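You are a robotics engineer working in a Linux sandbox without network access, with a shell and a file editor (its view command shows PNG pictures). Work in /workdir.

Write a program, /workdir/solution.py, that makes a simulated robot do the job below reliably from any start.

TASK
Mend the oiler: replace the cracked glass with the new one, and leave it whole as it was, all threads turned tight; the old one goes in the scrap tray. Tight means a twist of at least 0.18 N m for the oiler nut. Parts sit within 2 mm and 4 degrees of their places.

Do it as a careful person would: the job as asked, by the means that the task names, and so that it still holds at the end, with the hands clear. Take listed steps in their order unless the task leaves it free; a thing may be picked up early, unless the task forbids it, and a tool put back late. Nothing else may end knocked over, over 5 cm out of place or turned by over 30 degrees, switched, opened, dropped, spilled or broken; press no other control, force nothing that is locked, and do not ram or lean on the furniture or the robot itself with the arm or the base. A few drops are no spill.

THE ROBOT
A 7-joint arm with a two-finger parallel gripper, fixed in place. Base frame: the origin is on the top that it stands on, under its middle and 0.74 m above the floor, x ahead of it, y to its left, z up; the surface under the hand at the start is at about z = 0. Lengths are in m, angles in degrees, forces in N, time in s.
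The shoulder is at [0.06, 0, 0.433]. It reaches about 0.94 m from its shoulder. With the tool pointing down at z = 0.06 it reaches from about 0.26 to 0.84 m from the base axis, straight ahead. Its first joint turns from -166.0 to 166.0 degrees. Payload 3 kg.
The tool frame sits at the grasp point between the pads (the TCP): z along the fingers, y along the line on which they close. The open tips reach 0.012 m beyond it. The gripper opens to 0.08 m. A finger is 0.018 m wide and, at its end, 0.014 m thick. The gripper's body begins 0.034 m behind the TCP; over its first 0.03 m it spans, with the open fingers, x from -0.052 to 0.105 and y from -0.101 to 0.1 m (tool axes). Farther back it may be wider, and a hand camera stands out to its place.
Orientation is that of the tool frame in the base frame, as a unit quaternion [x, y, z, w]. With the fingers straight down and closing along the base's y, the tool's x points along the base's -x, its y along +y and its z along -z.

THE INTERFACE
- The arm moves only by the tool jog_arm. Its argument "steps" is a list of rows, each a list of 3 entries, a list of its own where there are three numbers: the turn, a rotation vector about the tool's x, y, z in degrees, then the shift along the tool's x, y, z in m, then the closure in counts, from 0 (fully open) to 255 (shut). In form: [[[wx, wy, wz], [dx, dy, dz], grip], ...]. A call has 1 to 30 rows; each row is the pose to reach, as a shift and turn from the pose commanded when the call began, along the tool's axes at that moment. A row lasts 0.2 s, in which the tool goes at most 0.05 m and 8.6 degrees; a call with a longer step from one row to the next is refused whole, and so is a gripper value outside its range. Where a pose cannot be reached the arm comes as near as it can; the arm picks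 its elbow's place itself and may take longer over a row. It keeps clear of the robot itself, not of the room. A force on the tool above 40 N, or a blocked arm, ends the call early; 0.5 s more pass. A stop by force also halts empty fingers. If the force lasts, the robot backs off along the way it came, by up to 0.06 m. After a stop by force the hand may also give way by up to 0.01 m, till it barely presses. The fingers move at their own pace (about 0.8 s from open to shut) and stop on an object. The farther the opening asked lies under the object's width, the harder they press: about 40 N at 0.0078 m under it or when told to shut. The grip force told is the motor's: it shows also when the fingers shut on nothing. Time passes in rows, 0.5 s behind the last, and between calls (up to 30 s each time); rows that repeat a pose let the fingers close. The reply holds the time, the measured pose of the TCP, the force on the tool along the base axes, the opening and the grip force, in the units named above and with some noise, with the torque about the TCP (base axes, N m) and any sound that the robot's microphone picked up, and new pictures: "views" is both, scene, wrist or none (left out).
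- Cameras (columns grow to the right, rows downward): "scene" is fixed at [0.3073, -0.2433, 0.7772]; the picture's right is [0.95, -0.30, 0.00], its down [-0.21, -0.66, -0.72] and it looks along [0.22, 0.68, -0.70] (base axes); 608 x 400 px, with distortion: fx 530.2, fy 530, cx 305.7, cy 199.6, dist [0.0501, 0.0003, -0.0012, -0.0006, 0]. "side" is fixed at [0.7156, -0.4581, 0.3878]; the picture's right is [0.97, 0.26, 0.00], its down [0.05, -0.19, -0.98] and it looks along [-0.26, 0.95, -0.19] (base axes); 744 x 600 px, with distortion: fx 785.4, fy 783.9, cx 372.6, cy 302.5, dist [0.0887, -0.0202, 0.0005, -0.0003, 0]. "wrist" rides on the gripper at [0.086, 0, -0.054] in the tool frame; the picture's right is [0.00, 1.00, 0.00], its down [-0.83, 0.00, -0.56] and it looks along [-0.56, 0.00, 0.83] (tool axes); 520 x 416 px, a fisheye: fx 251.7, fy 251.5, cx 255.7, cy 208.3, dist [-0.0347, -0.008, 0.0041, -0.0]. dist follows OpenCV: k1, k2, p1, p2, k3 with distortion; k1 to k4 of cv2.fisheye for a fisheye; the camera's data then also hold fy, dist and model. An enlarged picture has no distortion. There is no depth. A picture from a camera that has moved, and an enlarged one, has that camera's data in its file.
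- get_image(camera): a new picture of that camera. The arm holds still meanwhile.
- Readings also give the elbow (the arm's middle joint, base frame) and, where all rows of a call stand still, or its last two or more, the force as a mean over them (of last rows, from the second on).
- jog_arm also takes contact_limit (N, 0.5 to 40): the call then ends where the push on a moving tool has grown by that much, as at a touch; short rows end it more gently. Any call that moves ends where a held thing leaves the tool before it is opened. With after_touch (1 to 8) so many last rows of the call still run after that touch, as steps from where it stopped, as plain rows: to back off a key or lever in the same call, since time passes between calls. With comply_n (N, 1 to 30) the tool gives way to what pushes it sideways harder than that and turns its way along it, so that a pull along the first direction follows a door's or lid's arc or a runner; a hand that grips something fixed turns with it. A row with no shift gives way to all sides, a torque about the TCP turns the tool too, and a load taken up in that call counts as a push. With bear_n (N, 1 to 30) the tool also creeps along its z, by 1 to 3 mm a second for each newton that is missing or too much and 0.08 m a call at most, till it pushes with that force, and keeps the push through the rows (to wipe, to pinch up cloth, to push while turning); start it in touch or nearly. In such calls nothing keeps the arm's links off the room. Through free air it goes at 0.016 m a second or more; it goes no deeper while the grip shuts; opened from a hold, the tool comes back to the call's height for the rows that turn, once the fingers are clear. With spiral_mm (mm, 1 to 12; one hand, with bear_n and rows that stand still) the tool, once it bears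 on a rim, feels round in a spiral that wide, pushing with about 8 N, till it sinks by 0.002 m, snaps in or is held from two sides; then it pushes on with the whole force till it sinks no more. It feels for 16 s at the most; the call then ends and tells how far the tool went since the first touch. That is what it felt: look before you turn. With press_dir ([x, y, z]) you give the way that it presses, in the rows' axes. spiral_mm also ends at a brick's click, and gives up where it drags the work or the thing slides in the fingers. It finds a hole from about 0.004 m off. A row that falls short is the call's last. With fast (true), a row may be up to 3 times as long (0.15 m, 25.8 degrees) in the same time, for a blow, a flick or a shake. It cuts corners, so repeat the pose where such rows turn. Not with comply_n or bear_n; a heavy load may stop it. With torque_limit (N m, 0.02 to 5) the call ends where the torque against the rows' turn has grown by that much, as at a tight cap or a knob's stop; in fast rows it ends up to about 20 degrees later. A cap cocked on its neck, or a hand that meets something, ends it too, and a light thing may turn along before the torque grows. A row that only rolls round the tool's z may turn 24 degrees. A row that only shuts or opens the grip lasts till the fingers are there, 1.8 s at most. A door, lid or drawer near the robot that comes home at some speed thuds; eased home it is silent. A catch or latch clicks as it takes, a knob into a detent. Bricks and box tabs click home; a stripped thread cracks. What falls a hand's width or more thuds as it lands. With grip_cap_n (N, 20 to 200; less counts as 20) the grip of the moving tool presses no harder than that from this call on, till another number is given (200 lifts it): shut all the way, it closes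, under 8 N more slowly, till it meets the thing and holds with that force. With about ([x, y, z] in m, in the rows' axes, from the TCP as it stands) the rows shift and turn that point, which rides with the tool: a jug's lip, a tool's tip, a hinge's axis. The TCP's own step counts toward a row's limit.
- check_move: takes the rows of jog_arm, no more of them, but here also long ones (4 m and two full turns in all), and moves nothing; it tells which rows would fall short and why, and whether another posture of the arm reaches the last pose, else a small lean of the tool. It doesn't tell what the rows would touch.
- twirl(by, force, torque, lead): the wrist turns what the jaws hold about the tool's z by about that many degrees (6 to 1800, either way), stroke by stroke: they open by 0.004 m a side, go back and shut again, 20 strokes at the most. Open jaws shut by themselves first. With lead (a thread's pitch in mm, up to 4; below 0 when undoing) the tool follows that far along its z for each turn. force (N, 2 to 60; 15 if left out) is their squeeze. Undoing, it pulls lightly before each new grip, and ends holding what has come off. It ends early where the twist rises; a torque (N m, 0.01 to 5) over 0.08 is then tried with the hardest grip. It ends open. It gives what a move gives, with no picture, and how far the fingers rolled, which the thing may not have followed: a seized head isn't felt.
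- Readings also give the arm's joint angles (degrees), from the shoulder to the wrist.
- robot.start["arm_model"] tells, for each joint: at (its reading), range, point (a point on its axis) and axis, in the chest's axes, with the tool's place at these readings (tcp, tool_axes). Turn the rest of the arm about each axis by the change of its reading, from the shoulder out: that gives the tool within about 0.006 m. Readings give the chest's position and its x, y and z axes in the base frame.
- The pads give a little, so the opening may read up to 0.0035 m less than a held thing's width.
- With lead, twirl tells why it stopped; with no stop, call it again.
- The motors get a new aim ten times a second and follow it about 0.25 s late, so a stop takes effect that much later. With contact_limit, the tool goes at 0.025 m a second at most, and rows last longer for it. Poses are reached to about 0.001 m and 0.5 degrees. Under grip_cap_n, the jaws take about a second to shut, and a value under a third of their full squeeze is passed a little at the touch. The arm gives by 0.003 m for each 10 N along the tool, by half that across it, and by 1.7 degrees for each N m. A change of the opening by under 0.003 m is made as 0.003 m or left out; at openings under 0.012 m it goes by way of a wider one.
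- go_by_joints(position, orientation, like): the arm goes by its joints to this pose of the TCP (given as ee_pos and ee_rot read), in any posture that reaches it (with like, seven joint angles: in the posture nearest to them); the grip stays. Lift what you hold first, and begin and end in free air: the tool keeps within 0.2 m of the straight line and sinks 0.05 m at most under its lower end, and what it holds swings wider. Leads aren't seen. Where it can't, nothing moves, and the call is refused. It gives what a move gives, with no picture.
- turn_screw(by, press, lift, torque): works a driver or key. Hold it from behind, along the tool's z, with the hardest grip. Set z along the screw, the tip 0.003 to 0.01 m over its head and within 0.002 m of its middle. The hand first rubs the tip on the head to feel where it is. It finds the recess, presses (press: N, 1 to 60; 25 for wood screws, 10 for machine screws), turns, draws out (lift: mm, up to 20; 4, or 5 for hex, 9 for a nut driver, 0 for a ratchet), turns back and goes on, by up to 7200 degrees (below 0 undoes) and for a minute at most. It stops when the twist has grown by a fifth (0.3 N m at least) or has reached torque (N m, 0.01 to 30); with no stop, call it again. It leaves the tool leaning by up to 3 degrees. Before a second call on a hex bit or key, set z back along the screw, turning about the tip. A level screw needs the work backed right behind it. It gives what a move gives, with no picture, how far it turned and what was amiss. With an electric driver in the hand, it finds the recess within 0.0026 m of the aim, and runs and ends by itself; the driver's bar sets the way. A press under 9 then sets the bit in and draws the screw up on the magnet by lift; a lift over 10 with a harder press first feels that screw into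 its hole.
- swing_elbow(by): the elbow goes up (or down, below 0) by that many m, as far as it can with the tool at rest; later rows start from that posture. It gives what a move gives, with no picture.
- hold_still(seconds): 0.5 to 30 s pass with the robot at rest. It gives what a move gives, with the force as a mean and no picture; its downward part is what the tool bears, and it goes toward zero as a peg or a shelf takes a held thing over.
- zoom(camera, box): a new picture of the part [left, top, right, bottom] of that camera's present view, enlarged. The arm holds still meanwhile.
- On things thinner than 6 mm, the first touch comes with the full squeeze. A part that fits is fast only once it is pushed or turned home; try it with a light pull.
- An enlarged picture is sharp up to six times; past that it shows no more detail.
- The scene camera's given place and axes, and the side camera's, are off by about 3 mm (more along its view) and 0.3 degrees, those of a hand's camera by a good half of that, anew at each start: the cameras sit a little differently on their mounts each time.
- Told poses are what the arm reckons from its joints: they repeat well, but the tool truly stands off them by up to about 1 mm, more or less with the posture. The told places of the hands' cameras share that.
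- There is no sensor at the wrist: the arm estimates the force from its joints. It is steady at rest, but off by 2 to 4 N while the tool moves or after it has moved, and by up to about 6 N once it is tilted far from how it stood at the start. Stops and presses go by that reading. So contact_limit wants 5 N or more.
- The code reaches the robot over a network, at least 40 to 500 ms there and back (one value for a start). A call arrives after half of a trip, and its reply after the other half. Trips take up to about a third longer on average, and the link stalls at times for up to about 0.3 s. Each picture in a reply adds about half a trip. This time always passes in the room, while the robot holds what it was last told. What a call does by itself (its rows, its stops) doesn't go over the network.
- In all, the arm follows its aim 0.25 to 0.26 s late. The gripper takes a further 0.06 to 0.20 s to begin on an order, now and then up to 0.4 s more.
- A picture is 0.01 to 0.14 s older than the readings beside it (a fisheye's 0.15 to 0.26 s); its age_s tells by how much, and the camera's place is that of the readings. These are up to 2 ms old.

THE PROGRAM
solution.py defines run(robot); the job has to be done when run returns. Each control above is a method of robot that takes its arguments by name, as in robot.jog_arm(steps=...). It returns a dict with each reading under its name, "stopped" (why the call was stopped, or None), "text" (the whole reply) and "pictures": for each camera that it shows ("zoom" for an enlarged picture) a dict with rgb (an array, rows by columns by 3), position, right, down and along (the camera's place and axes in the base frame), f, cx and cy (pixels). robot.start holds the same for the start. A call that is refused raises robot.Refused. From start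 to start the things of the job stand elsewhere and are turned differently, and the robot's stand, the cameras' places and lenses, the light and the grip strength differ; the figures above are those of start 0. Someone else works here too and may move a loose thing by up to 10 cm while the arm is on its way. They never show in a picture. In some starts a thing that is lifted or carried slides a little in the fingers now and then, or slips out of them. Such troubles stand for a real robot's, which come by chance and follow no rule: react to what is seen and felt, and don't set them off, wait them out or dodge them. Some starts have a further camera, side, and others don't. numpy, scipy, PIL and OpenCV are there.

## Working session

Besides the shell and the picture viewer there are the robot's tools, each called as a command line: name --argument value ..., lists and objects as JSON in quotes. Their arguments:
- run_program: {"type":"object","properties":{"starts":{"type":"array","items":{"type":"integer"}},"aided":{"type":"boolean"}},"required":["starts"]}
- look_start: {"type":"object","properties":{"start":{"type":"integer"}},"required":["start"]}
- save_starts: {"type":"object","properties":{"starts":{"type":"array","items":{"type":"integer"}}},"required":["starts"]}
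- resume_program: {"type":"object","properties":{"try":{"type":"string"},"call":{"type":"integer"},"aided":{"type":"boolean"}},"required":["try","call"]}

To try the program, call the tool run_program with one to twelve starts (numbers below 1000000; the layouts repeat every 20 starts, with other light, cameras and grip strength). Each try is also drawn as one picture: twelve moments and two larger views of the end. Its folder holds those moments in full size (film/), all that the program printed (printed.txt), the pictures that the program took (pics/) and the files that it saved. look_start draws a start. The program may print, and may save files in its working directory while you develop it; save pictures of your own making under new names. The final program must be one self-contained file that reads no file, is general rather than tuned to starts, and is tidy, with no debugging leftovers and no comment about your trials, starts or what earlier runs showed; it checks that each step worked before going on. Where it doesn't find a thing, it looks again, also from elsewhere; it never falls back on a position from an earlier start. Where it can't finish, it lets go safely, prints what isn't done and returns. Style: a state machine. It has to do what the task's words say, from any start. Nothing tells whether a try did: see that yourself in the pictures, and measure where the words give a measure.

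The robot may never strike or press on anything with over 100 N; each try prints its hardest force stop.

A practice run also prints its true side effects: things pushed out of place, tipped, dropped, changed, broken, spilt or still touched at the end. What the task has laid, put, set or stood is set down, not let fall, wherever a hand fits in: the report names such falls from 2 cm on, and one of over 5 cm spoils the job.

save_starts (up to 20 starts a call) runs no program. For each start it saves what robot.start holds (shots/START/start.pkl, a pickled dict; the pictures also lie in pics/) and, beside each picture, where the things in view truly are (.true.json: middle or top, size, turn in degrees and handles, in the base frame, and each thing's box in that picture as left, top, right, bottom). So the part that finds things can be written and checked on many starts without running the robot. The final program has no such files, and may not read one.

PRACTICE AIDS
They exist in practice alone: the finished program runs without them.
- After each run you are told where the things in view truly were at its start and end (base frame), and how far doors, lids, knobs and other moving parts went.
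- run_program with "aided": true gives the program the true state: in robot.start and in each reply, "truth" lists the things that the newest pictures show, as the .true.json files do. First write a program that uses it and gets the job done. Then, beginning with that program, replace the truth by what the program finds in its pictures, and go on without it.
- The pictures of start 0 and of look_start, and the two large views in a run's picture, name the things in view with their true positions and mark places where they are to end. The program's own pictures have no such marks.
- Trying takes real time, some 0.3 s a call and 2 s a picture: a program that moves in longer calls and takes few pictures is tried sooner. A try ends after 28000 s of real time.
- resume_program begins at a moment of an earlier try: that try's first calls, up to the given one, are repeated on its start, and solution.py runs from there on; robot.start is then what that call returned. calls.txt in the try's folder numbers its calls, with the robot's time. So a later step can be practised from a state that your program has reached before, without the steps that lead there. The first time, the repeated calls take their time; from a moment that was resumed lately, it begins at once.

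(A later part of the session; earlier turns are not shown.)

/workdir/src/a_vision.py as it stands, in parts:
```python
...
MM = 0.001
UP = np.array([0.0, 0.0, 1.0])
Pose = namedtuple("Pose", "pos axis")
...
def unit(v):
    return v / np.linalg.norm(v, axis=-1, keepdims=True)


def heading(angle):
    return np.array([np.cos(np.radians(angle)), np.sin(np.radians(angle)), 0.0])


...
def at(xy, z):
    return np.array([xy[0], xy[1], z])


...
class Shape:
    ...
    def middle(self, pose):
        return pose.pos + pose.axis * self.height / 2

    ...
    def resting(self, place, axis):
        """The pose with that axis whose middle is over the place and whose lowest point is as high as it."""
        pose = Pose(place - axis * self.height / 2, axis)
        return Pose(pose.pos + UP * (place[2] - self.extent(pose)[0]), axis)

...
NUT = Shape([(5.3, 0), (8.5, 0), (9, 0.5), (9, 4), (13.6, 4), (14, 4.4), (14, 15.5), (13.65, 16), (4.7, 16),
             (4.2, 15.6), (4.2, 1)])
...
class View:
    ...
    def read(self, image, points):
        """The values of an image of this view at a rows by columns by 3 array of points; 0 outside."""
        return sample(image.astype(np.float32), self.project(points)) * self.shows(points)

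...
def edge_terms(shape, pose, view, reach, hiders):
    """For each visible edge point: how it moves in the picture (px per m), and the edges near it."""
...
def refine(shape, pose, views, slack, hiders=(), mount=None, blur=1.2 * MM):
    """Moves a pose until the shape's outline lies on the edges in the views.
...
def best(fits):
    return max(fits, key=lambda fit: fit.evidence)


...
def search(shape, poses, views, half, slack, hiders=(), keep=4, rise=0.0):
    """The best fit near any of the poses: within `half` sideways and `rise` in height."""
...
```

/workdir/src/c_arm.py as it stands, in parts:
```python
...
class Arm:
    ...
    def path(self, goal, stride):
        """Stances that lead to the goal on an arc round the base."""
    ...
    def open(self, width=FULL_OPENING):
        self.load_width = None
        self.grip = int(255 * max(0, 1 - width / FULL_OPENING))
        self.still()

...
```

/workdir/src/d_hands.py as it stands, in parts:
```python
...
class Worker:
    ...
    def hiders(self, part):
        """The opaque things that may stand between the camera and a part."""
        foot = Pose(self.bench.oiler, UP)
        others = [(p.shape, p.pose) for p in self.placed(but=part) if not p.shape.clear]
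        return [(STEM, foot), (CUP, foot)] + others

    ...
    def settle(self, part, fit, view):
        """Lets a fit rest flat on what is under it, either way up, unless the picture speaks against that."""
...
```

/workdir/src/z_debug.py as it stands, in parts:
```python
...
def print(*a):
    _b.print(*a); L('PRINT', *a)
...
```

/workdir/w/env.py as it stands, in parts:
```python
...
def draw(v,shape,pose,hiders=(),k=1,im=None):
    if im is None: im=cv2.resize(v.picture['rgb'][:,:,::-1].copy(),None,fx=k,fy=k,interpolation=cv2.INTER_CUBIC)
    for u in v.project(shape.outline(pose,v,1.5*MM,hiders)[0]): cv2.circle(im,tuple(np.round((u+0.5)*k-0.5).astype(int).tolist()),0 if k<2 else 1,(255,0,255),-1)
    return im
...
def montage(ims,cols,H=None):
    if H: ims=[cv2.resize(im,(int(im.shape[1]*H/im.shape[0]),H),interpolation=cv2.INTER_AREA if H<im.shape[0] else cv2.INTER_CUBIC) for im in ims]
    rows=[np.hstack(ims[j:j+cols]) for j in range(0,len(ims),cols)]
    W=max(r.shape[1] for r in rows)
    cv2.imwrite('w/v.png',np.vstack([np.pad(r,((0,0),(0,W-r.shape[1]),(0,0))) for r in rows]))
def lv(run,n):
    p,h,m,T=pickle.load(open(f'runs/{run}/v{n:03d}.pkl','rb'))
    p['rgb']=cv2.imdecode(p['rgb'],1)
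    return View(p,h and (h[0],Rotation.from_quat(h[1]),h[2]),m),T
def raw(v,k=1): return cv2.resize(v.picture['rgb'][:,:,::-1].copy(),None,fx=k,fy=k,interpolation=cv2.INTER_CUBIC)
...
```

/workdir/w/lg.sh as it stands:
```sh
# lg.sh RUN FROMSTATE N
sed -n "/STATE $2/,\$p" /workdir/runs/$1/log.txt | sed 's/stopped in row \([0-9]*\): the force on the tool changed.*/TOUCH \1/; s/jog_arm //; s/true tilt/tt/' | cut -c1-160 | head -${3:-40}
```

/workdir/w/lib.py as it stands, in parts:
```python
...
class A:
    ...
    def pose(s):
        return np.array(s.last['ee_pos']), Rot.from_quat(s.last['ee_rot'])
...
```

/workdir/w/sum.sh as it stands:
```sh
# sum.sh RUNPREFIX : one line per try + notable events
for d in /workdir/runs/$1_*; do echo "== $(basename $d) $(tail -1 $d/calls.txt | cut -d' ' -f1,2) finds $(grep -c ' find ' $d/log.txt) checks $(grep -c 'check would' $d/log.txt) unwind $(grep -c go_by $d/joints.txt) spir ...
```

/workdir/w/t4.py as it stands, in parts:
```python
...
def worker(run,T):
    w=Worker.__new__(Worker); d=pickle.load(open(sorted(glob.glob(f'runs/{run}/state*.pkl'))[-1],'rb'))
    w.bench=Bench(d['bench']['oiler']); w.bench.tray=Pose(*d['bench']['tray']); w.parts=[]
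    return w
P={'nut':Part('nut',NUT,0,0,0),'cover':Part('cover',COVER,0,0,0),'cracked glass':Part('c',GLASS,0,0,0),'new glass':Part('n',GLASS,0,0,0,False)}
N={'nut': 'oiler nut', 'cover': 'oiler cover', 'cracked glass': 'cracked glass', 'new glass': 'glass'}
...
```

run_program --starts '[46,47,48,49,50,51,52,53,54,55,56,57]' --aided true

```text
start 46: the program ran to its end; ended at 672 s after 278 calls; force stops 1, the hardest at 40 N; side effects: none; picture: runs/040_start46/film.png
truly, at the start (base frame, m): glass middle [0.302, 0.504, 0.028], turned 34.0 degrees; oiler cover middle [0.157, 0.479, 0.128], turned 45.0 degrees; oiler nut middle [0.157, 0.479, 0.147], turned 45.0 degrees; cracked glass middle [0.157, 0.479, 0.096], turned 45.0 degrees; scrap tray top [0.104, 0.305, 0.004], turned 40.0 degrees
truly, at the end (base frame, m): glass middle [0.157, 0.48, 0.096], turned 34.0 degrees; oiler cover middle [0.157, 0.48, 0.128], turned 45.0 degrees; oiler nut middle [0.157, 0.479, 0.147], turned -108.0 degrees; cracked glass middle [0.104, 0.309, 0.032], turned 0.0 degrees; scrap tray top [0.104, 0.305, 0.004], turned 40.0 degrees; scrap tray middle [0.104, 0.305, 0.011], turned 40.0 degrees
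The oiler is mended, its nut took 0.37 N m, and the old glass is in the tray.

start 47: the program ran to its end; ended at 935 s after 531 calls; force stops 0; side effects: none; picture: runs/040_start47/film.png
truly, at the start (base frame, m): glass middle [0.538, 0.36, 0.028], turned -76.0 degrees; oiler cover middle [0.479, 0.228, 0.128], turned -135.0 degrees; oiler nut middle [0.479, 0.228, 0.147], turned -135.0 degrees; cracked glass middle [0.479, 0.228, 0.096], turned -135.0 degrees; scrap tray top [0.671, 0.305, 0.004], turned -162.0 degrees
truly, at the end (base frame, m): glass middle [0.48, 0.228, 0.096], turned -76.0 degrees; oiler cover middle [0.479, 0.227, 0.128], turned -126.0 degrees; oiler nut middle [0.545, 0.053, 0.008], turned -30.0 degrees; cracked glass middle [0.672, 0.297, 0.032], turned -135.0 degrees; scrap tray top [0.671, 0.305, 0.004], turned -162.0 degrees; scrap tray middle [0.671, 0.305, 0.011], turned -162.0 degrees
Trying to set the nut on its thread: the part has slipped out of the fingers.
Trying to set the nut on its thread: something is in the way of the nut.
Trying to set the nut on its thread: the nut is not where it was seen.
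Trying to set the nut on its thread: the nut is not where it was seen.
Trying to set the nut on its thread: the nut is not where it was seen.
Trying to set the nut on its thread: the nut is not where it was seen.
Trying to set the nut on its thread: the nut is not where it was seen.
Trying to set the nut on its thread: the nut is not where it was seen.
Trying to set the nut on its thread: the nut is not where it was seen.
Trying to set the nut on its thread: the part has slipped out of the fingers.
Not done: set the nut on its thread; screw the nut down; turn the nut tight; check the work.

start 48: the program ran to its end; ended at 728 s after 287 calls; force stops 0; side effects: none; picture: runs/040_start48/film.png
truly, at the start (base frame, m): glass middle [0.264, 0.389, 0.028], turned -93.0 degrees; oiler cover middle [0.409, 0.369, 0.128], turned -135.0 degrees; oiler nut middle [0.409, 0.369, 0.147], turned -135.0 degrees; cracked glass middle [0.409, 0.369, 0.096], turned -135.0 degrees; scrap tray top [0.51, 0.533, 0.004], turned -137.0 degrees; scrap tray middle [0.51, 0.533, 0.011], turned -137.0 degrees
truly, at the end (base frame, m): glass middle [0.409, 0.369, 0.096], turned -95.0 degrees; oiler cover middle [0.409, 0.369, 0.128], turned -149.0 degrees; oiler nut middle [0.409, 0.369, 0.147], turned -91.0 degrees; cracked glass middle [0.513, 0.527, 0.032], turned -135.0 degrees; scrap tray top [0.51, 0.533, 0.004], turned -137.0 degrees; scrap tray middle [0.51, 0.533, 0.011], turned -137.0 degrees
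The oiler is mended, its nut took 0.30 N m, and the old glass is in the tray.

start 49: the program ran to its end; ended at 769 s after 351 calls; force stops 0; side effects: none; picture: runs/040_start49/film.png
truly, at the start (base frame, m): glass middle [0.239, 0.239, 0.028], turned -33.0 degrees; oiler cover middle [0.409, 0.298, 0.128], turned -135.0 degrees; oiler nut middle [0.409, 0.298, 0.147], turned -135.0 degrees; cracked glass middle [0.409, 0.298, 0.096], turned -135.0 degrees; scrap tray top [0.613, 0.337, 0.004], turned -98.0 degrees
truly, at the end (base frame, m): glass middle [0.409, 0.299, 0.096], turned -33.0 degrees; oiler cover middle [0.409, 0.298, 0.128], turned -163.0 degrees; oiler nut middle [0.409, 0.298, 0.147], turned -72.0 degrees; cracked glass middle [0.607, 0.333, 0.032], turned -150.0 degrees; scrap tray top [0.613, 0.337, 0.004], turned -98.0 degrees; scrap tray middle [0.613, 0.337, 0.011], turned -98.0 degrees
Trying to lay the nut aside: the part has slipped out of the fingers.
Trying to lay the nut aside: the part has slipped out of the fingers.
The oiler is mended, its nut took 0.33 N m, and the old glass is in the tray.

start 50: the program ran to its end; ended at 735 s after 265 calls; force stops 0; side effects: none; picture: runs/040_start50/film.png
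truly, at the start (base frame, m): glass middle [0.189, 0.335, 0.028], turned -76.0 degrees; oiler cover middle [0.197, 0.44, 0.128], turned -135.0 degrees; oiler nut middle [0.197, 0.44, 0.147], turned -135.0 degrees; cracked glass middle [0.197, 0.44, 0.096], turned -135.0 degrees; scrap tray top [0.41, 0.447, 0.004], turned -125.0 degrees; scrap tray middle [0.41, 0.447, 0.011], turned -125.0 degrees
truly, at the end (base frame, m): glass middle [0.197, 0.44, 0.096], turned -76.0 degrees; oiler cover middle [0.196, 0.44, 0.128], turned -105.0 degrees; oiler nut middle [0.197, 0.44, 0.147], turned 101.0 degrees; cracked glass middle [0.416, 0.444, 0.032], turned 90.0 degrees; scrap tray top [0.41, 0.447, 0.004], turned -125.0 degrees; scrap tray middle [0.41, 0.447, 0.011], turned -125.0 degrees
The oiler is mended, its nut took 0.33 N m, and the old glass is in the tray.

start 51: the program ran to its end; ended at 776 s after 275 calls; force stops 0; side effects: none; picture: runs/040_start51/film.png
truly, at the start (base frame, m): glass middle [0.339, 0.603, 0.028], turned 173.0 degrees; oiler cover middle [0.228, 0.55, 0.128], turned -90.0 degrees; oiler nut middle [0.228, 0.55, 0.147], turned -90.0 degrees; cracked glass middle [0.228, 0.55, 0.096], turned -90.0 degrees; scrap tray top [0.203, 0.752, 0.004], turned -69.0 degrees
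truly, at the end (base frame, m): glass middle [0.229, 0.55, 0.096], turned 173.0 degrees; oiler cover middle [0.229, 0.55, 0.128], turned -90.0 degrees; oiler nut middle [0.228, 0.55, 0.147], turned -12.0 degrees; cracked glass middle [0.206, 0.753, 0.032], turned -90.0 degrees; scrap tray top [0.203, 0.752, 0.004], turned -69.0 degrees; scrap tray middle [0.203, 0.752, 0.011], turned -69.0 degrees
The oiler is mended, its nut took 0.30 N m, and the old glass is in the tray.

start 52: the program ran to its end; ended at 867 s after 377 calls; force stops 0; side effects: none; picture: runs/040_start52/film.png
truly, at the start (base frame, m): glass middle [0.33, 0.545, 0.028], turned 72.0 degrees; oiler cover middle [0.128, 0.55, 0.128], turned -90.0 degrees; oiler nut middle [0.128, 0.55, 0.147], turned -90.0 degrees; cracked glass middle [0.128, 0.55, 0.096], turned -90.0 degrees; scrap tray top [0.13, 0.783, 0.004], turned -73.0 degrees; folding rule middle [0.498, 0.11, 0.017], turned -83.0 degrees
truly, at the end (base frame, m): glass middle [0.129, 0.55, 0.096], turned 72.0 degrees; oiler cover middle [0.129, 0.55, 0.128], turned -71.0 degrees; oiler nut middle [0.128, 0.55, 0.147], turned -28.0 degrees; cracked glass middle [0.131, 0.783, 0.032], turned -62.0 degrees; scrap tray top [0.13, 0.783, 0.004], turned -73.0 degrees; scrap tray middle [0.13, 0.783, 0.011], turned -73.0 degrees
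Trying to lay the nut aside: the part has slipped out of the fingers.
Trying to put the cracked glass in the scrap tray: the part has slipped out of the fingers.
Trying to put the cover back: the part has slipped out of the fingers.
The oiler is mended, its nut took 0.30 N m, and the old glass is in the tray.

start 53: the program ran to its end; ended at 775 s after 290 calls; force stops 0; side effects: none; picture: runs/040_start53/film.png
truly, at the start (base frame, m): glass middle [0.686, 0.124, 0.028], turned -3.0 degrees; oiler cover middle [0.55, 0.072, 0.128], turned -180.0 degrees; oiler nut middle [0.55, 0.072, 0.147], turned -180.0 degrees; cracked glass middle [0.55, 0.072, 0.096], turned -180.0 degrees; scrap tray top [0.727, 0.006, 0.004], turned -178.0 degrees
truly, at the end (base frame, m): glass middle [0.55, 0.072, 0.096], turned -3.0 degrees; oiler cover middle [0.55, 0.072, 0.128], turned -136.0 degrees; oiler nut middle [0.55, 0.072, 0.147], turned -108.0 degrees; cracked glass middle [0.726, 0.003, 0.032], turned 180.0 degrees; scrap tray top [0.727, 0.006, 0.004], turned -178.0 degrees; scrap tray middle [0.727, 0.006, 0.011], turned -178.0 degrees
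Trying to measure the oiler and find the tray and the new glass: the views of the oiler do not agree.
Trying to lay the nut aside: the part has slipped out of the fingers.
The oiler is mended, its nut took 0.34 N m, and the old glass is in the tray.

start 54: the program ran to its end; ended at 773 s after 293 calls; force stops 0; side effects: none; picture: runs/040_start54/film.png
truly, at the start (base frame, m): glass middle [0.593, 0.304, 0.028], turned 34.0 degrees; oiler cover middle [0.55, 0.178, 0.128], turned 0.0 degrees; oiler nut middle [0.55, 0.178, 0.147], turned 0.0 degrees; cracked glass middle [0.55, 0.178, 0.096], turned 0.0 degrees; scrap tray top [0.435, 0.309, 0.004], turned -35.0 degrees; parts bin middle [0.07, 0.528, 0.063], turned 88.0 degrees
truly, at the end (base frame, m): glass middle [0.55, 0.178, 0.096], turned 34.0 degrees; oiler cover middle [0.549, 0.178, 0.128], turned 1.0 degrees; oiler nut middle [0.55, 0.178, 0.147], turned 159.0 degrees; cracked glass middle [0.436, 0.306, 0.032], turned 0.0 degrees; scrap tray top [0.435, 0.309, 0.004], turned -35.0 degrees; scrap tray middle [0.435, 0.309, 0.011], turned -35.0 degrees
Trying to lay the nut aside: the part has slipped out of the fingers.
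The oiler is mended, its nut took 0.30 N m, and the old glass is in the tray.

start 55: the program ran to its end; ended at 672 s after 280 calls; force stops 0; side effects: none; picture: runs/040_start55/film.png
truly, at the start (base frame, m): glass middle [0.522, 0.289, 0.028], turned -117.0 degrees; oiler cover middle [0.55, 0.178, 0.128], turned 0.0 degrees; oiler nut middle [0.55, 0.178, 0.147], turned 0.0 degrees; cracked glass middle [0.55, 0.178, 0.096], turned 0.0 degrees; scrap tray top [0.303, 0.225, 0.004], turned -21.0 degrees; scrap tray middle [0.303, 0.225, 0.011], turned -21.0 degrees
truly, at the end (base frame, m): glass middle [0.55, 0.178, 0.096], turned -118.0 degrees; oiler cover middle [0.55, 0.178, 0.128], turned 0.0 degrees; oiler nut middle [0.55, 0.178, 0.147], turned -155.0 degrees; cracked glass middle [0.313, 0.217, 0.032], turned 57.0 degrees; scrap tray top [0.303, 0.225, 0.004], turned -21.0 degrees; scrap tray middle [0.303, 0.225, 0.011], turned -21.0 degrees
The oiler is mended, its nut took 0.33 N m, and the old glass is in the tray.

start 56: the program ran to its end; ended at 678 s after 273 calls; force stops 0; side effects: none; picture: runs/040_start56/film.png
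truly, at the start (base frame, m): glass middle [0.485, 0.322, 0.028], turned -35.0 degrees; oiler cover middle [0.45, 0.178, 0.128], turned 0.0 degrees; oiler nut middle [0.45, 0.178, 0.147], turned 0.0 degrees; cracked glass middle [0.45, 0.178, 0.096], turned 0.0 degrees; scrap tray top [0.248, 0.261, 0.004], turned 12.0 degrees
truly, at the end (base frame, m): glass middle [0.45, 0.178, 0.096], turned -35.0 degrees; oiler cover middle [0.45, 0.178, 0.128], turned 0.0 degrees; oiler nut middle [0.45, 0.178, 0.147], turned 7.0 degrees; cracked glass middle [0.259, 0.247, 0.032], turned 15.0 degrees; scrap tray top [0.248, 0.261, 0.004], turned 12.0 degrees; scrap tray middle [0.248, 0.261, 0.011], turned 12.0 degrees
The oiler is mended, its nut took 0.27 N m, and the old glass is in the tray.

start 57: the program ran to its end; ended at 730 s after 262 calls; force stops 0; side effects: none; picture: runs/040_start57/film.png
truly, at the start (base frame, m): glass middle [0.664, 0.2, 0.028], turned 78.0 degrees; oiler cover middle [0.55, 0.128, 0.128], turned 0.0 degrees; oiler nut middle [0.55, 0.128, 0.147], turned 0.0 degrees; cracked glass middle [0.55, 0.128, 0.096], turned 0.0 degrees; scrap tray top [0.433, 0.285, 0.004], turned 9.0 degrees; parts bin middle [0.07, 0.478, 0.063], turned 88.0 degrees; scrap tray middle [0.433, 0.285, 0.011], turned 9.0 degrees
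truly, at the end (base frame, m): glass middle [0.55, 0.128, 0.096], turned 78.0 degrees; oiler cover middle [0.55, 0.128, 0.128], turned 0.0 degrees; oiler nut middle [0.55, 0.128, 0.147], turned -140.0 degrees; cracked glass middle [0.436, 0.283, 0.032], turned 0.0 degrees; scrap tray top [0.433, 0.285, 0.004], turned 9.0 degrees; scrap tray middle [0.433, 0.285, 0.011], turned 9.0 degrees
The oiler is mended, its nut took 0.27 N m, and the old glass is in the tray.
```

```bash
cd /workdir && sh w/sum.sh 040; sh w/lg.sh 040_start47 FIT_NUT 70; echo; grep -n "40 N\|force on the tool" runs/040_start46/log.txt | grep -v changed | cut -c1-220; head -12 runs/040_start53/log.txt | cut -c1-200
```

```text
== 040_start46 278 672.1 finds 2 checks 5 unwind 4 spiral 0 minscore 0.25 0.52 
== 040_start47 531 934.5 finds 2 checks 2 unwind 2 spiral 0 minscore 0.59 0.63 
== 040_start48 287 727.9 finds 2 checks 0 unwind 2 spiral 0 minscore 0.23 0.58 
== 040_start49 351 769.2 finds 4 checks 0 unwind 4 spiral 0 minscore 0.23 0.58 
== 040_start50 265 735.1 finds 1 checks 0 unwind 2 spiral 0 minscore 0.61 0.64 
== 040_start51 275 776.2 finds 1 checks 2 unwind 0 spiral 0 minscore 0.60 0.63 
== 040_start52 377 867.2 finds 5 checks 0 unwind 1 spiral 0 minscore 0.25 0.60 
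== 040_start53 290 775.1 finds 3 checks 0 unwind 3 spiral 0 minscore 0.46 0.52 
== 040_start54 293 772.4 finds 2 checks 0 unwind 2 spiral 1 minscore 0.42 0.53 
== 040_start55 280 671.8 finds 1 checks 0 unwind 2 spiral 0 minscore 0.61 0.67 
== 040_start56 273 677.7 finds 1 checks 0 unwind 4 spiral 0 minscore 0.61 0.63 
== 040_start57 262 730.2 finds 1 checks 0 unwind 0 spiral 0 minscore 0.33 0.40 
 443.5 STATE FIT_NUT #176 cpu 28
 443.5   stance [578.3 128.8 14.6] yaw 99 (40) tilt 0
 453.5   v033 settle nut score 0.84 ev 145 [578.3 128.8 0.1] lean 0.0 y 0.84/0.00 ERR [0.3 -0.2 0.1] tt 0
 460.6    #187 {'contact_limit': 6} [578.7 128.3 14.5] w 48.0 F [-0.4, 0.8, 1.7] g 0.0 tz 0.1  
 462.6    #188 {'grip_cap_n': 30} [578.1 128.0 14.4] w 27.2 F [-0.2, 1.1, 1.5] g 28.7 tz 0.06  
 462.6  picked nut [-0.7 -0.0 14.3]
 466.7    #189 {} [578.0 129.0 190.3] w 4.5 F [-0.4, 0.6, 1.0] g 0.0 tz 0.02  stopped in row 16: the held thing left the tool; the commanded pose is now the mea
 466.7 PRINT Trying to set the nut on its thread: the part has slipped out of the fingers.
 470.0 STATE FIT_NUT #191 cpu 29
 470.0  find nut [578.0 129.0 190.3]
 478.3   v034 tray True [672.9 296.8 4.0]
 480.2   v035 settle nut score 0.59 ev 110 [688.2 159.1 16.0] lean 180.0 y 0.95/0.00 ERR [0.2 0.1 -0.0] tt 180
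 480.2   stance [688.2 159.1 16.7] yaw 59 (-0) tilt -30
 492.9   v036 settle nut score 0.87 ev 209 [688.5 159.9 16.2] lean 180.0 y 0.96/0.00 ERR [0.5 0.9 0.2] tt 180
 500.1    #209 {'contact_limit': 6} [689.0 159.9 17.4] w 48.0 F [0.4, 2.4, 2.8] g 0.1 tz 0.07  
 502.1    #210 {'grip_cap_n': 30} [688.6 160.4 17.5] w 26.9 F [0.3, 2.3, 2.7] g 28.4 tz 0.12  
 502.1  picked nut [1.1 -0.0 0.8]
 502.1   stance [553.1 58.6 17.4] yaw 59 (7) tilt 45
 511.6   v037 tray False [672.9 296.8 4.0]
 517.1    #218 {'contact_limit': 6} [555.8 58.8 23.8] w 26.9 F [-2.1, -1.4, 0.1] g 27.6 tz 0.13  stopped in row 11: the arm was blocked; the commanded pose is n
 518.4   v038 hold nut [1.1 -0.0 0.5] pitch 149.6 at [555.2 57.8 24.2] score 0.80 ERR [0.3 0.2 0.1] tt 105
 520.8    #221 {'contact_limit': 6} [557.9 59.1 21.4] w 26.9 F [-1.7, -1.7, -0.8] g 28.3 tz -0.04  
 522.0   v039 hold nut [1.2 -0.0 0.7] pitch 149.8 at [557.2 57.9 21.7] score 0.84 ERR [0.2 0.3 0.6] tt 106
 523.9    #224 {'contact_limit': 6} [557.5 58.9 21.0] w 26.9 F [-1.4, -1.8, -1.1] g 27.8 tz 0.05  stopped in row 2: the arm was blocked (forearm on something ou
 525.2   v040 hold nut [1.1 0.0 0.4] pitch 149.6 at [556.8 57.9 21.5] score 0.82 ERR [-0.1 0.3 0.3] tt 106
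 525.2 PRINT Trying to set the nut on its thread: something is in the way of the nut.
 525.2    check would fall short: row 7 (row 7: joint 5 at its end (1 is at the shoulder); short by 0.111 m and 0.0 degrees; n
 525.2   stance [554.8 56.9 16.4] yaw 44 (-8) tilt 50
 532.4   v041 tray False [672.9 296.8 4.0]
 537.5    #234 {'contact_limit': 6} [554.5 56.5 16.4] w 26.6 F [-1.3, -0.6, -0.6] g 27.5 tz 0.14  
 541.9   v042 settle nut score 0.69 ev 97 [557.7 55.6 14.1] lean 90.8 y 0.84/0.00 ERR [-0.0 0.1 -0.0] tt 90
 541.9 STATE FIT_NUT #238 cpu 37
 541.9   stance [549.1 47.3 16.7] yaw 44 (-6) tilt -30
 553.0   v043 settle nut score 0.64 ev 133 [543.6 42.1 14.3] lean 89.7 y 0.92/0.00 ERR [-2.6 -2.4 0.4] tt 90
 553.0   stance [552.3 50.3 15.6] yaw 44 (-7) tilt 15
 561.6   v044 settle nut score 0.84 ev 160 [557.5 56.0 14.1] lean 90.1 y 0.82/0.00 ERR [-0.2 0.4 0.1] tt 90
 561.6   stance [548.9 47.6 16.7] yaw 44 (-6) tilt -30
 570.1   v045 settle nut score 0.63 ev 126 [543.7 41.8 14.1] lean 89.4 y 0.88/0.00 ERR [-2.5 -2.7 0.2] tt 90
 570.1   stance [552.4 50.1 15.6] yaw 43 (-7) tilt 15
 578.7   v046 settle nut score 0.85 ev 161 [557.5 55.8 14.1] lean 90.1 y 0.80/0.00 ERR [-0.2 0.2 0.1] tt 90
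 578.7   stance [548.9 47.4 16.7] yaw 44 (-6) tilt -30
 587.5   v047 settle nut score 0.64 ev 131 [543.9 41.8 14.3] lean 89.8 y 0.91/0.00 ERR [-2.4 -2.6 0.4] tt 90
 587.5 PRINT Trying to set the nut on its thread: the nut is not where it was seen.
 591.8 STATE FIT_NUT #275 cpu 43
 591.8   stance [552.5 50.1 15.6] yaw 44 (-7) tilt 15
 598.3   v048 settle nut score 0.85 ev 162 [557.6 56.0 14.1] lean 90.2 y 0.81/0.00 ERR [-0.1 0.4 0.1] tt 90
 598.3   stance [549.1 47.6 16.7] yaw 44 (-6) tilt -30
 607.0   v049 settle nut score 0.64 ev 134 [543.7 41.8 14.3] lean 89.7 y 0.91/0.00 ERR [-2.5 -2.7 0.4] tt 90
 607.0   stance [552.4 50.1 15.6] yaw 44 (-7) tilt 15
 616.1   v050 settle nut score 0.84 ev 157 [557.6 55.7 14.1] lean 90.1 y 0.81/0.00 ERR [-0.1 0.1 0.1] tt 90
 616.1   stance [549.0 47.3 16.7] yaw 44 (-6) tilt -30
 625.1   v051 settle nut score 0.66 ev 140 [543.5 41.6 14.2] lean 89.5 y 0.90/0.00 ERR [-2.7 -2.8 0.3] tt 90
 625.1   stance [552.2 49.9 15.6] yaw 44 (-7) tilt 15
 633.8   v052 settle nut score 0.82 ev 153 [557.4 55.9 14.1] lean 90.1 y 0.82/0.00 ERR [-0.3 0.3 0.1] tt 90
 633.8 PRINT Trying to set the nut on its thread: the nut is not where it was seen.
 638.3 STATE FIT_NUT #311 cpu 49
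 638.3   stance [548.9 47.5 16.7] yaw 44 (-6) tilt -30
 644.9   v053 settle nut score 0.67 ev 143 [543.5 41.8 14.0] lean 89.4 y 0.88/0.00 ERR [-2.7 -2.7 0.1] tt 90
 644.9   stance [552.2 50.1 15.6] yaw 44 (-7) tilt 15
 653.9   v054 settle nut score 0.84 ev 158 [557.5 55.8 14.1] lean 90.2 y 0.83/0.00 ERR [-0.3 0.2 0.1] tt 90
 653.9   stance [548.9 47.4 16.7] yaw 44 (-6) tilt -30
 662.7   v055 settle nut score 0.64 ev 131 [543.5 41.9 14.2] lean 89.5 y 0.90/0.00 ERR [-2.7 -2.6 0.2] tt 90
 662.7   stance [552.2 50.2 15.6] yaw 44 (-7) tilt 15
 671.3   v056 settle nut score 0.85 ev 162 [557.5 56.1 14.1] lean 90.1 y 0.81/0.00 ERR [-0.2 0.5 0.1] tt 90
 671.3   stance [548.9 47.7 16.7] yaw 44 (-6) tilt -30
 680.3   v057 settle nut score 0.64 ev 131 [543.6 41.9 14.2] lean 89.5 y 0.91/0.00 ERR [-2.7 -2.6 0.3] tt 90
 680.3 PRINT Trying to set the nut on its thread: the nut is not where it was seen.
 684.5 STATE FIT_NUT #347 cpu 55
 684.5   stance [552.2 50.2 15.6] yaw 44 (-7) tilt 15
 691.4   v058 settle nut score 0.87 ev 166 [557.5 55.7 14.1] lean 90.2 y 0.80/0.00 ERR [-0.2 0.1 0.1] tt 90

34: 283.2    #92 jog_arm {'contact_limit': 6} [255.9 380.5 21.6] w 21.1 F [1.8, 1.0, -0.9] g 28.9 tz 0.05  stopped in row 13: the force on the tool passed its limit at 40 N (the readings are from a
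   0.0 STATE FIND_OILER #0 cpu 0
   5.0 STATE SURVEY #7 cpu 2
  33.1 PRINT Trying to measure the oiler and find the tray and the new glass: the views of the oiler do not agree.
  37.3 STATE SURVEY #27 cpu 5
  65.3   v016 tray False None
  65.3  find new glass [549.9 71.4 0.0]
  74.0   v017 tray True [722.4 5.4 4.0]
  76.2   v018 settle new glass score 0.60 ev 311 [686.3 124.0 -0.1] lean 0.0 y 0.00/0.00 ERR [0.3 -0.0 -0.6] true tilt 0
  76.2  oiler [549.9 71.4 0.0] mount [-0.1 -2.4 0.1] [-0.1 0.1 -0.0] ERR [-0.1 -0.6 0.0] true tilt 0
  76.2 STATE UNSCREW #55 cpu 14
  91.5   v019 settle nut score 0.81 ev 135 [549.6 71.2 139.6] lean 0.0 y 0.69/0.18 ERR [-0.4 -0.8 0.6] true tilt 0
  91.5   nut yaw -180.0
```

```bash
cd /workdir && cat w/env.py; cat w/t4.py; grep -E "^#(21[0-9]|22[0-9]|23[0-4]) " runs/040_start47/joints.txt; grep "#218\|#224" runs/040_start47/log.txt | cut -c100-400; echo; grep -E "^#(8[5-9]|9[0-4]) " runs/040_start46/joints.txt; sed -n 28,37p runs/040_start46/log.txt | cut -c1-330; grep -E "^(91|92|93) " runs/040_start46/calls.txt | cut -c1-300
```

```text
import sys,pickle,time,glob,json,os
os.chdir('/workdir')
for f in sorted(glob.glob('src/[a-y]_*.py')): exec(compile(open(f).read(),f,'exec'))
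np.set_printoptions(precision=2,suppress=True,linewidth=170)
def view(f,mount=np.zeros(6)):
    p,l=pickle.load(open(f,'rb'))
    return View(p,(np.array(l['ee_pos']),Rotation.from_quat(l['ee_rot']),l['width']),mount)
def draw(v,shape,pose,hiders=(),k=1,im=None):
    if im is None: im=cv2.resize(v.picture['rgb'][:,:,::-1].copy(),None,fx=k,fy=k,interpolation=cv2.INTER_CUBIC)
    for u in v.project(shape.outline(pose,v,1.5*MM,hiders)[0]): cv2.circle(im,tuple(np.round((u+0.5)*k-0.5).astype(int).tolist()),0 if k<2 else 1,(255,0,255),-1)
    return im
def start_truth(s):
    T={}
    for f in glob.glob(f'shots/{s}/pics/*.true.json'):
        for t in json.load(open(f))['things']: T[t['name']]=t
    return T
def montage(ims,cols,H=None):
    if H: ims=[cv2.resize(im,(int(im.shape[1]*H/im.shape[0]),H),interpolation=cv2.INTER_AREA if H<im.shape[0] else cv2.INTER_CUBIC) for im in ims]
    rows=[np.hstack(ims[j:j+cols]) for j in range(0,len(ims),cols)]
    W=max(r.shape[1] for r in rows)
    cv2.imwrite('w/v.png',np.vstack([np.pad(r,((0,0),(0,W-r.shape[1]),(0,0))) for r in rows]))
def lv(run,n):
    p,h,m,T=pickle.load(open(f'runs/{run}/v{n:03d}.pkl','rb'))
    p['rgb']=cv2.imdecode(p['rgb'],1)
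    return View(p,h and (h[0],Rotation.from_quat(h[1]),h[2]),m),T
def raw(v,k=1): return cv2.resize(v.picture['rgb'][:,:,::-1].copy(),None,fx=k,fy=k,interpolation=cv2.INTER_CUBIC)
import re
def dataset(runs,name,kinds=('settle','hold'),least=0.5):
    out={}
    for r in runs:
        for l in open(f'runs/{r}/log.txt'):
            m=re.search(r'v(\d+) (settle|hold) '+name+r' .*',l)
            if not m or m.group(2) not in kinds: continue
            if float(re.search(r'score ([\d.]+)',l).group(1))<least: continue
            if m.group(2)=='settle' and float(re.search(r'lean ([\d.]+)',l).group(1))>2: continue
            p=re.search(r'ev -?\d+ \[(.*?)\]' if m.group(2)=='settle' else r' at \[(.*?)\]',l).group(1)
            out[r,int(m.group(1))]=(m.group(2),np.array(p.split(),float)*MM)
    return [(k,kind,p,*lv(*k)) for k,(kind,p) in out.items()]
# re-settle logged views with the present code
exec(open('/workdir/w/env.py').read())
class FA: pass
def worker(run,T):
    w=Worker.__new__(Worker); d=pickle.load(open(sorted(glob.glob(f'runs/{run}/state*.pkl'))[-1],'rb'))
    w.bench=Bench(d['bench']['oiler']); w.bench.tray=Pose(*d['bench']['tray']); w.parts=[]
    return w
P={'nut':Part('nut',NUT,0,0,0),'cover':Part('cover',COVER,0,0,0),'cracked glass':Part('c',GLASS,0,0,0),'new glass':Part('n',GLASS,0,0,0,False)}
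N={'nut': 'oiler nut', 'cover': 'oiler cover', 'cracked glass': 'cracked glass', 'new glass': 'glass'}
if __name__=='__main__':
  for run in sys.argv[1:]:
    for l in open(f'runs/{run}/log.txt'):
        m=re.search(r'v(\d+) settle (.*) score ([\d.]+) ev -?\d+ \[(.*?)\] lean ([\d.]+)',l)
        if not m or float(m.group(3))<0.45 or float(m.group(5))>8: continue
        v,T=lv(run,int(m.group(1))); w=worker(run,T); part=P[m.group(2)]; t=T.get(N[m.group(2)])
        t0=time.time(); f=w.settle(part,Fit(Pose(np.array(m.group(4).split(),float)*MM,UP),0,0),v)
        if t: print(m.group(1),m.group(2),m.group(3),'-> %.2f lean %.0f'%(f.score,lean(f.pose.axis)),(part.shape.middle(f.pose)-t['centre'])*1e3,'tt',t['tilt'],'%.1fs'%(time.time()-t0))
#210 jog_arm [688.6 160.4 17.5] [-0.3, 59.6, 17.6, 98.5, 64.3, 9.5, -115.2]
#212 jog_arm [688.6 160.9 175.2] [5.0, 35.6, 10.1, 112.9, 56.8, 18.8, -99.1]
#213 jog_arm [553.4 58.0 175.5] [49.9, 40.3, -35.3, 112.8, -8.0, 66.9, -38.6]
#214 jog_arm [552.6 59.0 136.4] [49.0, 45.6, -33.9, 111.2, -5.8, 64.2, -38.3]
#217 jog_arm [553.6 59.4 36.9] [44.8, 58.7, -29.0, 104.6, -2.0, 57.6, -37.2]
#218 jog_arm [555.8 58.8 23.8] [43.9, 60.5, -28.3, 103.1, -1.7, 56.8, -36.8]
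#221 jog_arm [557.9 59.1 21.4] [43.6, 60.9, -28.1, 102.6, -1.6, 56.6, -36.7]
#224 jog_arm [557.5 58.9 21.0] [43.5, 60.9, -28.0, 102.5, -1.6, 56.8, -36.7]
#229 jog_arm [557.0 58.8 136.3] [48.2, 45.7, -33.4, 110.6, -5.7, 64.0, -38.7]
#230 jog_arm [555.2 57.5 136.3] [43.8, 51.1, -32.4, 100.3, 0.9, 78.6, -32.5]
#233 jog_arm [555.7 56.1 36.2] [39.9, 63.7, -28.2, 93.3, 4.3, 72.8, -31.1]
#234 jog_arm [554.5 56.5 16.4] [39.0, 66.2, -27.2, 91.5, 4.7, 71.9, -30.5]
0.13  stopped in row 11: the arm was blocked; the commanded pose is now the measured one
 0.05  stopped in row 2: the arm was blocked (forearm on something outside); the commanded pose i

#86 jog_arm [156.5 479.6 198.0] [28.3, 23.1, 46.5, 137.7, -34.1, 30.3, -76.0]
#87 jog_arm [254.8 379.1 198.7] [7.0, 13.4, 51.0, 150.1, -27.2, 23.9, -96.2]
#88 jog_arm [255.8 381.3 142.0] [19.9, 24.2, 34.4, 146.2, -45.6, 18.7, -82.8]
#91 jog_arm [254.9 379.9 41.1] [36.2, 40.9, 14.9, 136.0, -65.0, 10.4, -66.4]
#92 jog_arm [255.9 380.5 21.6] [39.5, 44.1, 11.4, 133.4, -68.7, 8.3, -62.4]
#93 jog_arm [255.9 380.5 21.5] [39.5, 44.1, 11.4, 133.4, -68.7, 8.3, -62.4]
#94 jog_arm [256.1 380.1 66.8] [33.0, 36.6, 18.5, 138.9, -61.7, 12.2, -69.4]
 263.8   v018 settle cover score 0.81 ev 270 [156.4 479.4 116.7] lean 0.0 y 0.94/0.16 ERR [-0.6 0.4 -0.3] true tilt 0
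 270.3    #83 jog_arm {'contact_limit': 6} [156.3 479.8 138.4] w 42.4 F [1.7, 0.0, 0.1] g 0.0 tz 0.09  
 272.0    #84 jog_arm {'grip_cap_n': 30} [156.3 479.9 138.4] w 21.1 F [1.9, -0.2, 0.5] g 29.4 tz 0.13  
 272.0  picked cover [0.2 0.0 21.7]
 272.0   stance [255.6 380.4 21.7] yaw 179 (71) tilt -0
 278.2   v019 tray False [104.9 308.7 4.0]
 283.2    #92 jog_arm {'contact_limit': 6} [255.9 380.5 21.6] w 21.1 F [1.8, 1.0, -0.9] g 28.9 tz 0.05  stopped in row 13: the force on the tool passed its limit at 40 N (the readings are from a
 287.1   v020 settle cover score 0.79 ev 285 [256.2 380.2 0.0] lean 0.0 y 0.95/0.00 ERR [0.2 0.2 0.0] true tilt 0
 287.1 STATE PARK_COVER #96 cpu 18
 287.1 STATE SCRAP #96 cpu 18
91 280.2 s jog_arm
92 283.2 s jog_arm
93 284.6 s jog_arm
```

```bash
cd /workdir && cat > w/t5.py <<'E'
exec(open('/workdir/w/t4.py').read().split("if __name__")[0])
run='040_start47'
ims=[]
true=Pose(np.array([557.6,55.8,14.1])*MM,-heading(44))
wrong=Pose(np.array([543.6,42.1,14.3])*MM,heading(44))
for n in (43,44):
    v,T=lv(run,n); w=worker(run,T)
    for p in (true,wrong):
        f=refine(NUT,p,[v],(0.005,0.0002,2)); print(n,f.score,f.evidence,f.pose.pos*1e3,f.pose.axis)
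        ims.append(draw(v,NUT,f.pose))
    ims.append(raw(v))
    s=search(NUT,[true],[v],0.012,(0.012,0.001,1)); print(' search',s.score,s.evidence,s.pose.pos*1e3)
    f=w.settle(P['nut'],s,v); print(' settle',f.score,f.evidence,f.pose.pos*1e3,f.pose.axis)
montage(ims,3,400)
E
python3 w/t5.py
```

```text
43 0.7850808493091183 122.72545487520689 [558.03  55.9   14.33] [-0.72 -0.69 -0.  ]
43 0.6514582737038762 137.4201850182156 [543.39  41.82  14.44] [0.72 0.69 0.01]
 search 0.8158757939480372 130.5165758688534 [557.72  55.59  14.66]
 settle 0.6376537568141588 131.34731140070775 [543.58  42.05  14.31] [0.72 0.69 0.01]
44 0.8489211397854779 160.83389395714502 [557.48  55.99  14.2 ] [-0.72 -0.7  -0.  ]
44 0.6470869828866331 125.99257478784783 [543.16  41.95  14.31] [0.71 0.7  0.  ]
 search 0.8556439626848744 162.80368106666816 [557.36  55.84  14.57]
 settle 0.8442929584008636 159.47783681145307 [557.51  56.03  14.11] [-0.71 -0.7  -0.  ]
```

View /workdir/w/v.png

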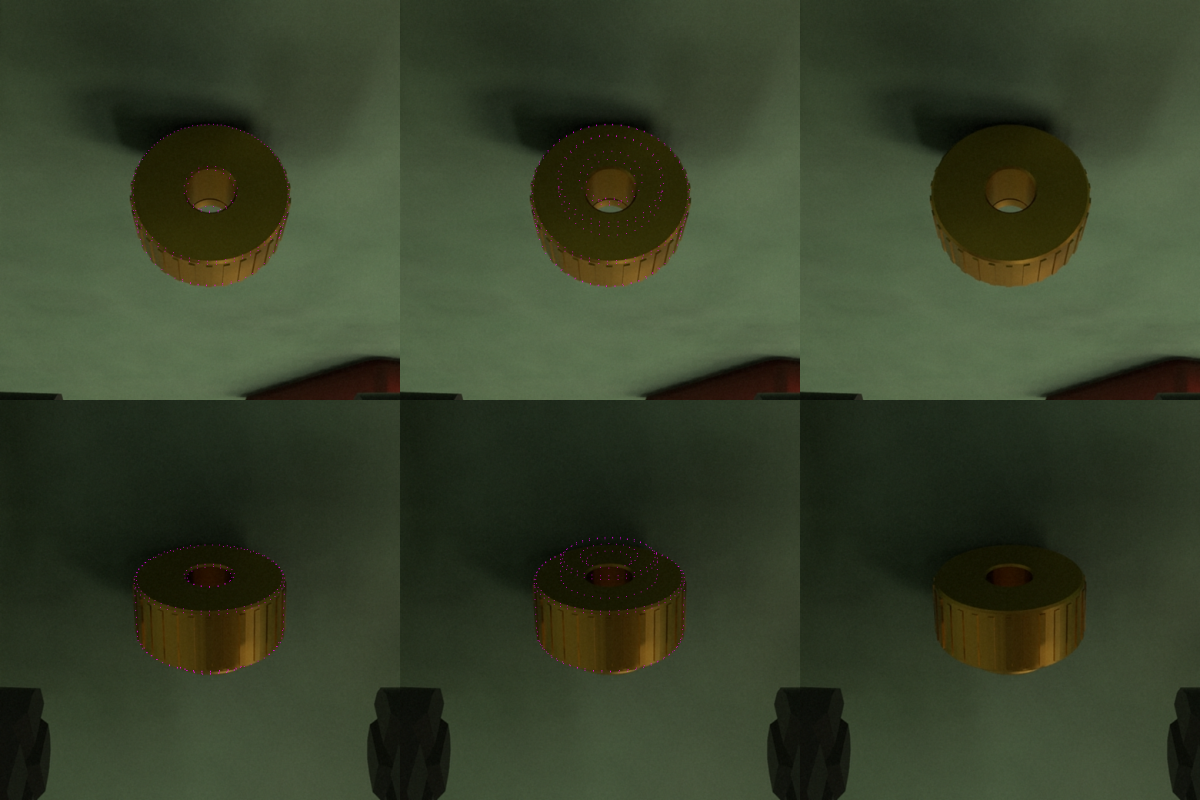

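```bash
cd /workdir && nproc && cat > w/t6.py <<'E'
exec(open('/workdir/w/t4.py').read().split("if __name__")[0])
from multiprocessing import Pool
items=[]
for run in sorted(os.listdir('runs')):
    if not (run[:3].isdigit() and int(run[:3])>=34 and os.path.exists(f'runs/{run}/log.txt')): continue
    seen=0
    for l in open(f'runs/{run}/log.txt'):
        m=re.search(r'v(\d+) settle (nut|cover) score ([\d.]+) ev -?\d+ \[(.*?)\] lean ([\d.]+).*ERR \[(.*?)\] true tilt (\d+)',l)
        if not m or np.abs(np.array(m.group(6).split(),float)).max()>1.5 or abs(float(m.group(5))-int(m.group(7)))>5: continue
        p=np.array(m.group(4).split(),float)*MM
        tt=int(m.group(7))
        if tt==0 and (hash(l)%5): continue
        items.append((run,int(m.group(1)),m.group(2),p,tt))
print(len(items))
def hits(shape,pose,v,hiders):
    t=edge_terms(shape,pose,v,0.6*MM,hiders)
    _,_,scale,o,s=t
    return (s*np.exp(-0.5*(o/max(0.2*MM*scale,0.8))**2)).max(1)
def job(it):
    run,n,name,p,tt=it; v,T=lv(run,n); part=P[name]; sh=part.shape; t=T[N[name]]
    try: w=worker(run,T)
    except Exception: return None
    hd=w.hiders(part)
    ax=UP if tt==0 else -UP if tt==180 else unit(np.array(t['centre'])-p)
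    out=[]
    for off in (8,30):
        v.tone=np.sqrt(v.rgb+off); sl=np.linalg.norm(v.tone[2:,::3]-v.tone[:-2,::3],axis=-1)/2
        v.grain=max(0.015,np.percentile(sl[v.rgb[1:-1,::3].max(-1)>20],35))
        r=refine(sh,Pose(p,ax),[v],(0.003,0.0005,3 if 0<tt<180 else 0.1),hd); mid=sh.middle(r.pose); ax2=r.pose.axis
        if mid[2]>0.06: wr=best(refine(sh,Pose(mid+UP*k+ax2*sh.height/2,-ax2),[v],(0.0005,0.005,0.1),hd) for k in (0,-.004,.004))
        else: wr=search(sh,[sh.resting(at(mid,0),-ax2)],[v],0.005,(0.005,0.0002,2 if 0<tt<180 else 0.1),hd,keep=2)
        a,b=hits(sh,r.pose,v,hd),hits(sh,wr.pose,v,hd)
        out.append([a.mean(),b.mean()]+[((a-c).sum()-(b-c).sum())/len(a) for c in (0.3,0.45,0.55)])
    return it,np.array(out)
with Pool(4) as pl: R=[r for r in pl.map(job,items) if r]
for name in ('nut','cover'):
  for tt in (0,90,180):
    A=np.array([o for it,o in R if it[2]==name and abs(it[4]-tt)<30])
    if len(A):
        print(name,tt,len(A))
        for k in (0,1): print('   true min/mean %.2f %.2f wrong max %.2f | margin min'%(A[:,k,0].min(),A[:,k,0].mean(),A[:,k,1].max()),A[:,k,2:].min(0),'mean',A[:,k,2:].mean(0))
E
time python3 w/t6.py
```

```text
2
109
nut 0 53
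   true min/mean 0.63 0.82 wrong max 0.67 | margin min [0.   0.07 0.12] mean [0.14 0.21 0.26]
   true min/mean 0.62 0.82 wrong max 0.67 | margin min [0.   0.07 0.12] mean [0.14 0.21 0.26]
nut 90 22
   true min/mean 0.69 0.84 wrong max 0.79 | margin min [-0.01  0.07  0.09] mean [0.11 0.14 0.16]
   true min/mean 0.69 0.84 wrong max 0.79 | margin min [0.06 0.09 0.1 ] mean [0.14 0.18 0.2 ]
nut 180 6
   true min/mean 0.59 0.74 wrong max 0.66 | margin min [0.21 0.16 0.13] mean [0.29 0.24 0.21]
   true min/mean 0.59 0.73 wrong max 0.66 | margin min [0.21 0.16 0.13] mean [0.29 0.25 0.22]
cover 0 20
   true min/mean 0.75 0.83 wrong max 0.39 | margin min [0.42 0.39 0.37] mean [0.53 0.5  0.48]
   true min/mean 0.75 0.84 wrong max 0.39 | margin min [0.43 0.4  0.38] mean [0.53 0.51 0.49]
real	0m33.870s
user	1m2.511s
sys	0m1.240s
```

```bash
cd /workdir && cat > w/slips.py <<'E'
import sys,glob,re
for f in sorted(glob.glob('/workdir/runs/0*/log.txt')):
    run=f.split('/')[-2]
    if run[:3]<sys.argv[1]: continue
    L=open(f).read().split('\n')
    for i,l in enumerate(L):
        if 'PRINT' in l and 'slipped' in l:
            st=[x for x in L[:i] if 'STATE' in x][-1].split()[2]
            pos=re.search(r'\[(.*?)\]',L[i-1].split('}')[-1]); 
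            nxt=[x for x in L[i:] if 'settle' in x and float(re.search(r'score ([\d.]+)',x).group(1))>0.45]
            print(run,st,pos and pos.group(1),'->',re.sub(r' ev \d+| y [\d./]+|ERR.*\]','',nxt[0][8:]) if nxt else None)
E
python3 w/slips.py 010
```

```text
020_start0 FIT_COVER 620.7 107.5 68.1 ->  v032 settle cover score 0.76 [622.0 107.6 -0.1] lean 0.0  true tilt 0
020_start5 FIT_GLASS 328.7 235.4 126.2 ->  v027 settle new glass score 0.57 [349.5 151.5 23.3] lean 91.3  true tilt 90
020_start5 FIT_GLASS 340.5 195.2 68.8 ->  v030 settle new glass score 0.54 [349.3 155.3 24.6] lean 90.3  true tilt 90
034_start36 PARK_NUT 449.8 177.1 197.3 ->  v017 settle nut score 0.61 [449.7 177.4 145.8] lean 0.0  true tilt 0
034_start36 FIT_NUT 426.4 38.6 98.8 ->  v038 settle nut score 0.64 [442.1 80.2 -8.3] lean 2.2  true tilt 180
034_start36 FIT_NUT 449.7 177.1 187.8 ->  v050 settle nut score 0.65 [448.8 178.2 138.2] lean 2.6  true tilt 180
034_start36 FIT_NUT 450.6 178.0 188.9 ->  v054 settle nut score 0.66 [452.9 177.1 141.0] lean 5.0 
034_start36 FIT_NUT 450.3 178.4 189.5 ->  v058 settle nut score 0.65 [453.0 177.3 140.9] lean 5.2 
034_start36 FIT_NUT 449.6 177.9 189.7 ->  v062 settle nut score 0.60 [450.2 177.4 136.2] lean 0.0  true tilt 180
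034_start36 FIT_NUT 449.2 177.8 186.9 -> None
038_start36 FIT_NUT 558.5 46.5 197.3 ->  v005 settle nut score 0.60 [572.0 -66.4 16.0] lean 180.0  true tilt 180
040_start47 FIT_NUT 578.0 129.0 190.3 ->  v035 settle nut score 0.59 [688.2 159.1 16.0] lean 180.0  true tilt 180
040_start47 FIT_NUT 546.1 52.4 87.9 -> None
040_start49 PARK_NUT 407.1 298.1 193.9 ->  v017 settle nut score 0.60 [408.4 298.4 144.9] lean 0.0  true tilt 0
040_start49 PARK_NUT 407.7 298.2 196.5 ->  v023 settle nut score 0.64 [407.6 298.4 145.1] lean 0.0  true tilt 0
040_start52 PARK_NUT 128.5 550.5 197.0 ->  v018 settle nut score 0.64 [128.0 550.3 145.9] lean 0.0  true tilt 0
040_start52 SCRAP 128.0 550.1 164.3 ->  v027 settle cracked glass score 0.61 [128.1 550.0 67.4] lean 0.1  true tilt 0
040_start52 FIT_COVER 8.2 622.8 103.8 ->  v037 settle cover score 0.78 [6.0 644.5 -0.1] lean 0.0  true tilt 0
040_start53 PARK_NUT 525.5 -67.0 197.5 ->  v023 settle nut score 0.63 [526.9 -66.2 -0.0] lean 0.0  true tilt 0
040_start54 PARK_NUT 550.4 178.1 196.6 ->  v017 settle nut score 0.65 [550.8 177.3 146.2] lean 0.0  true tilt 0
```

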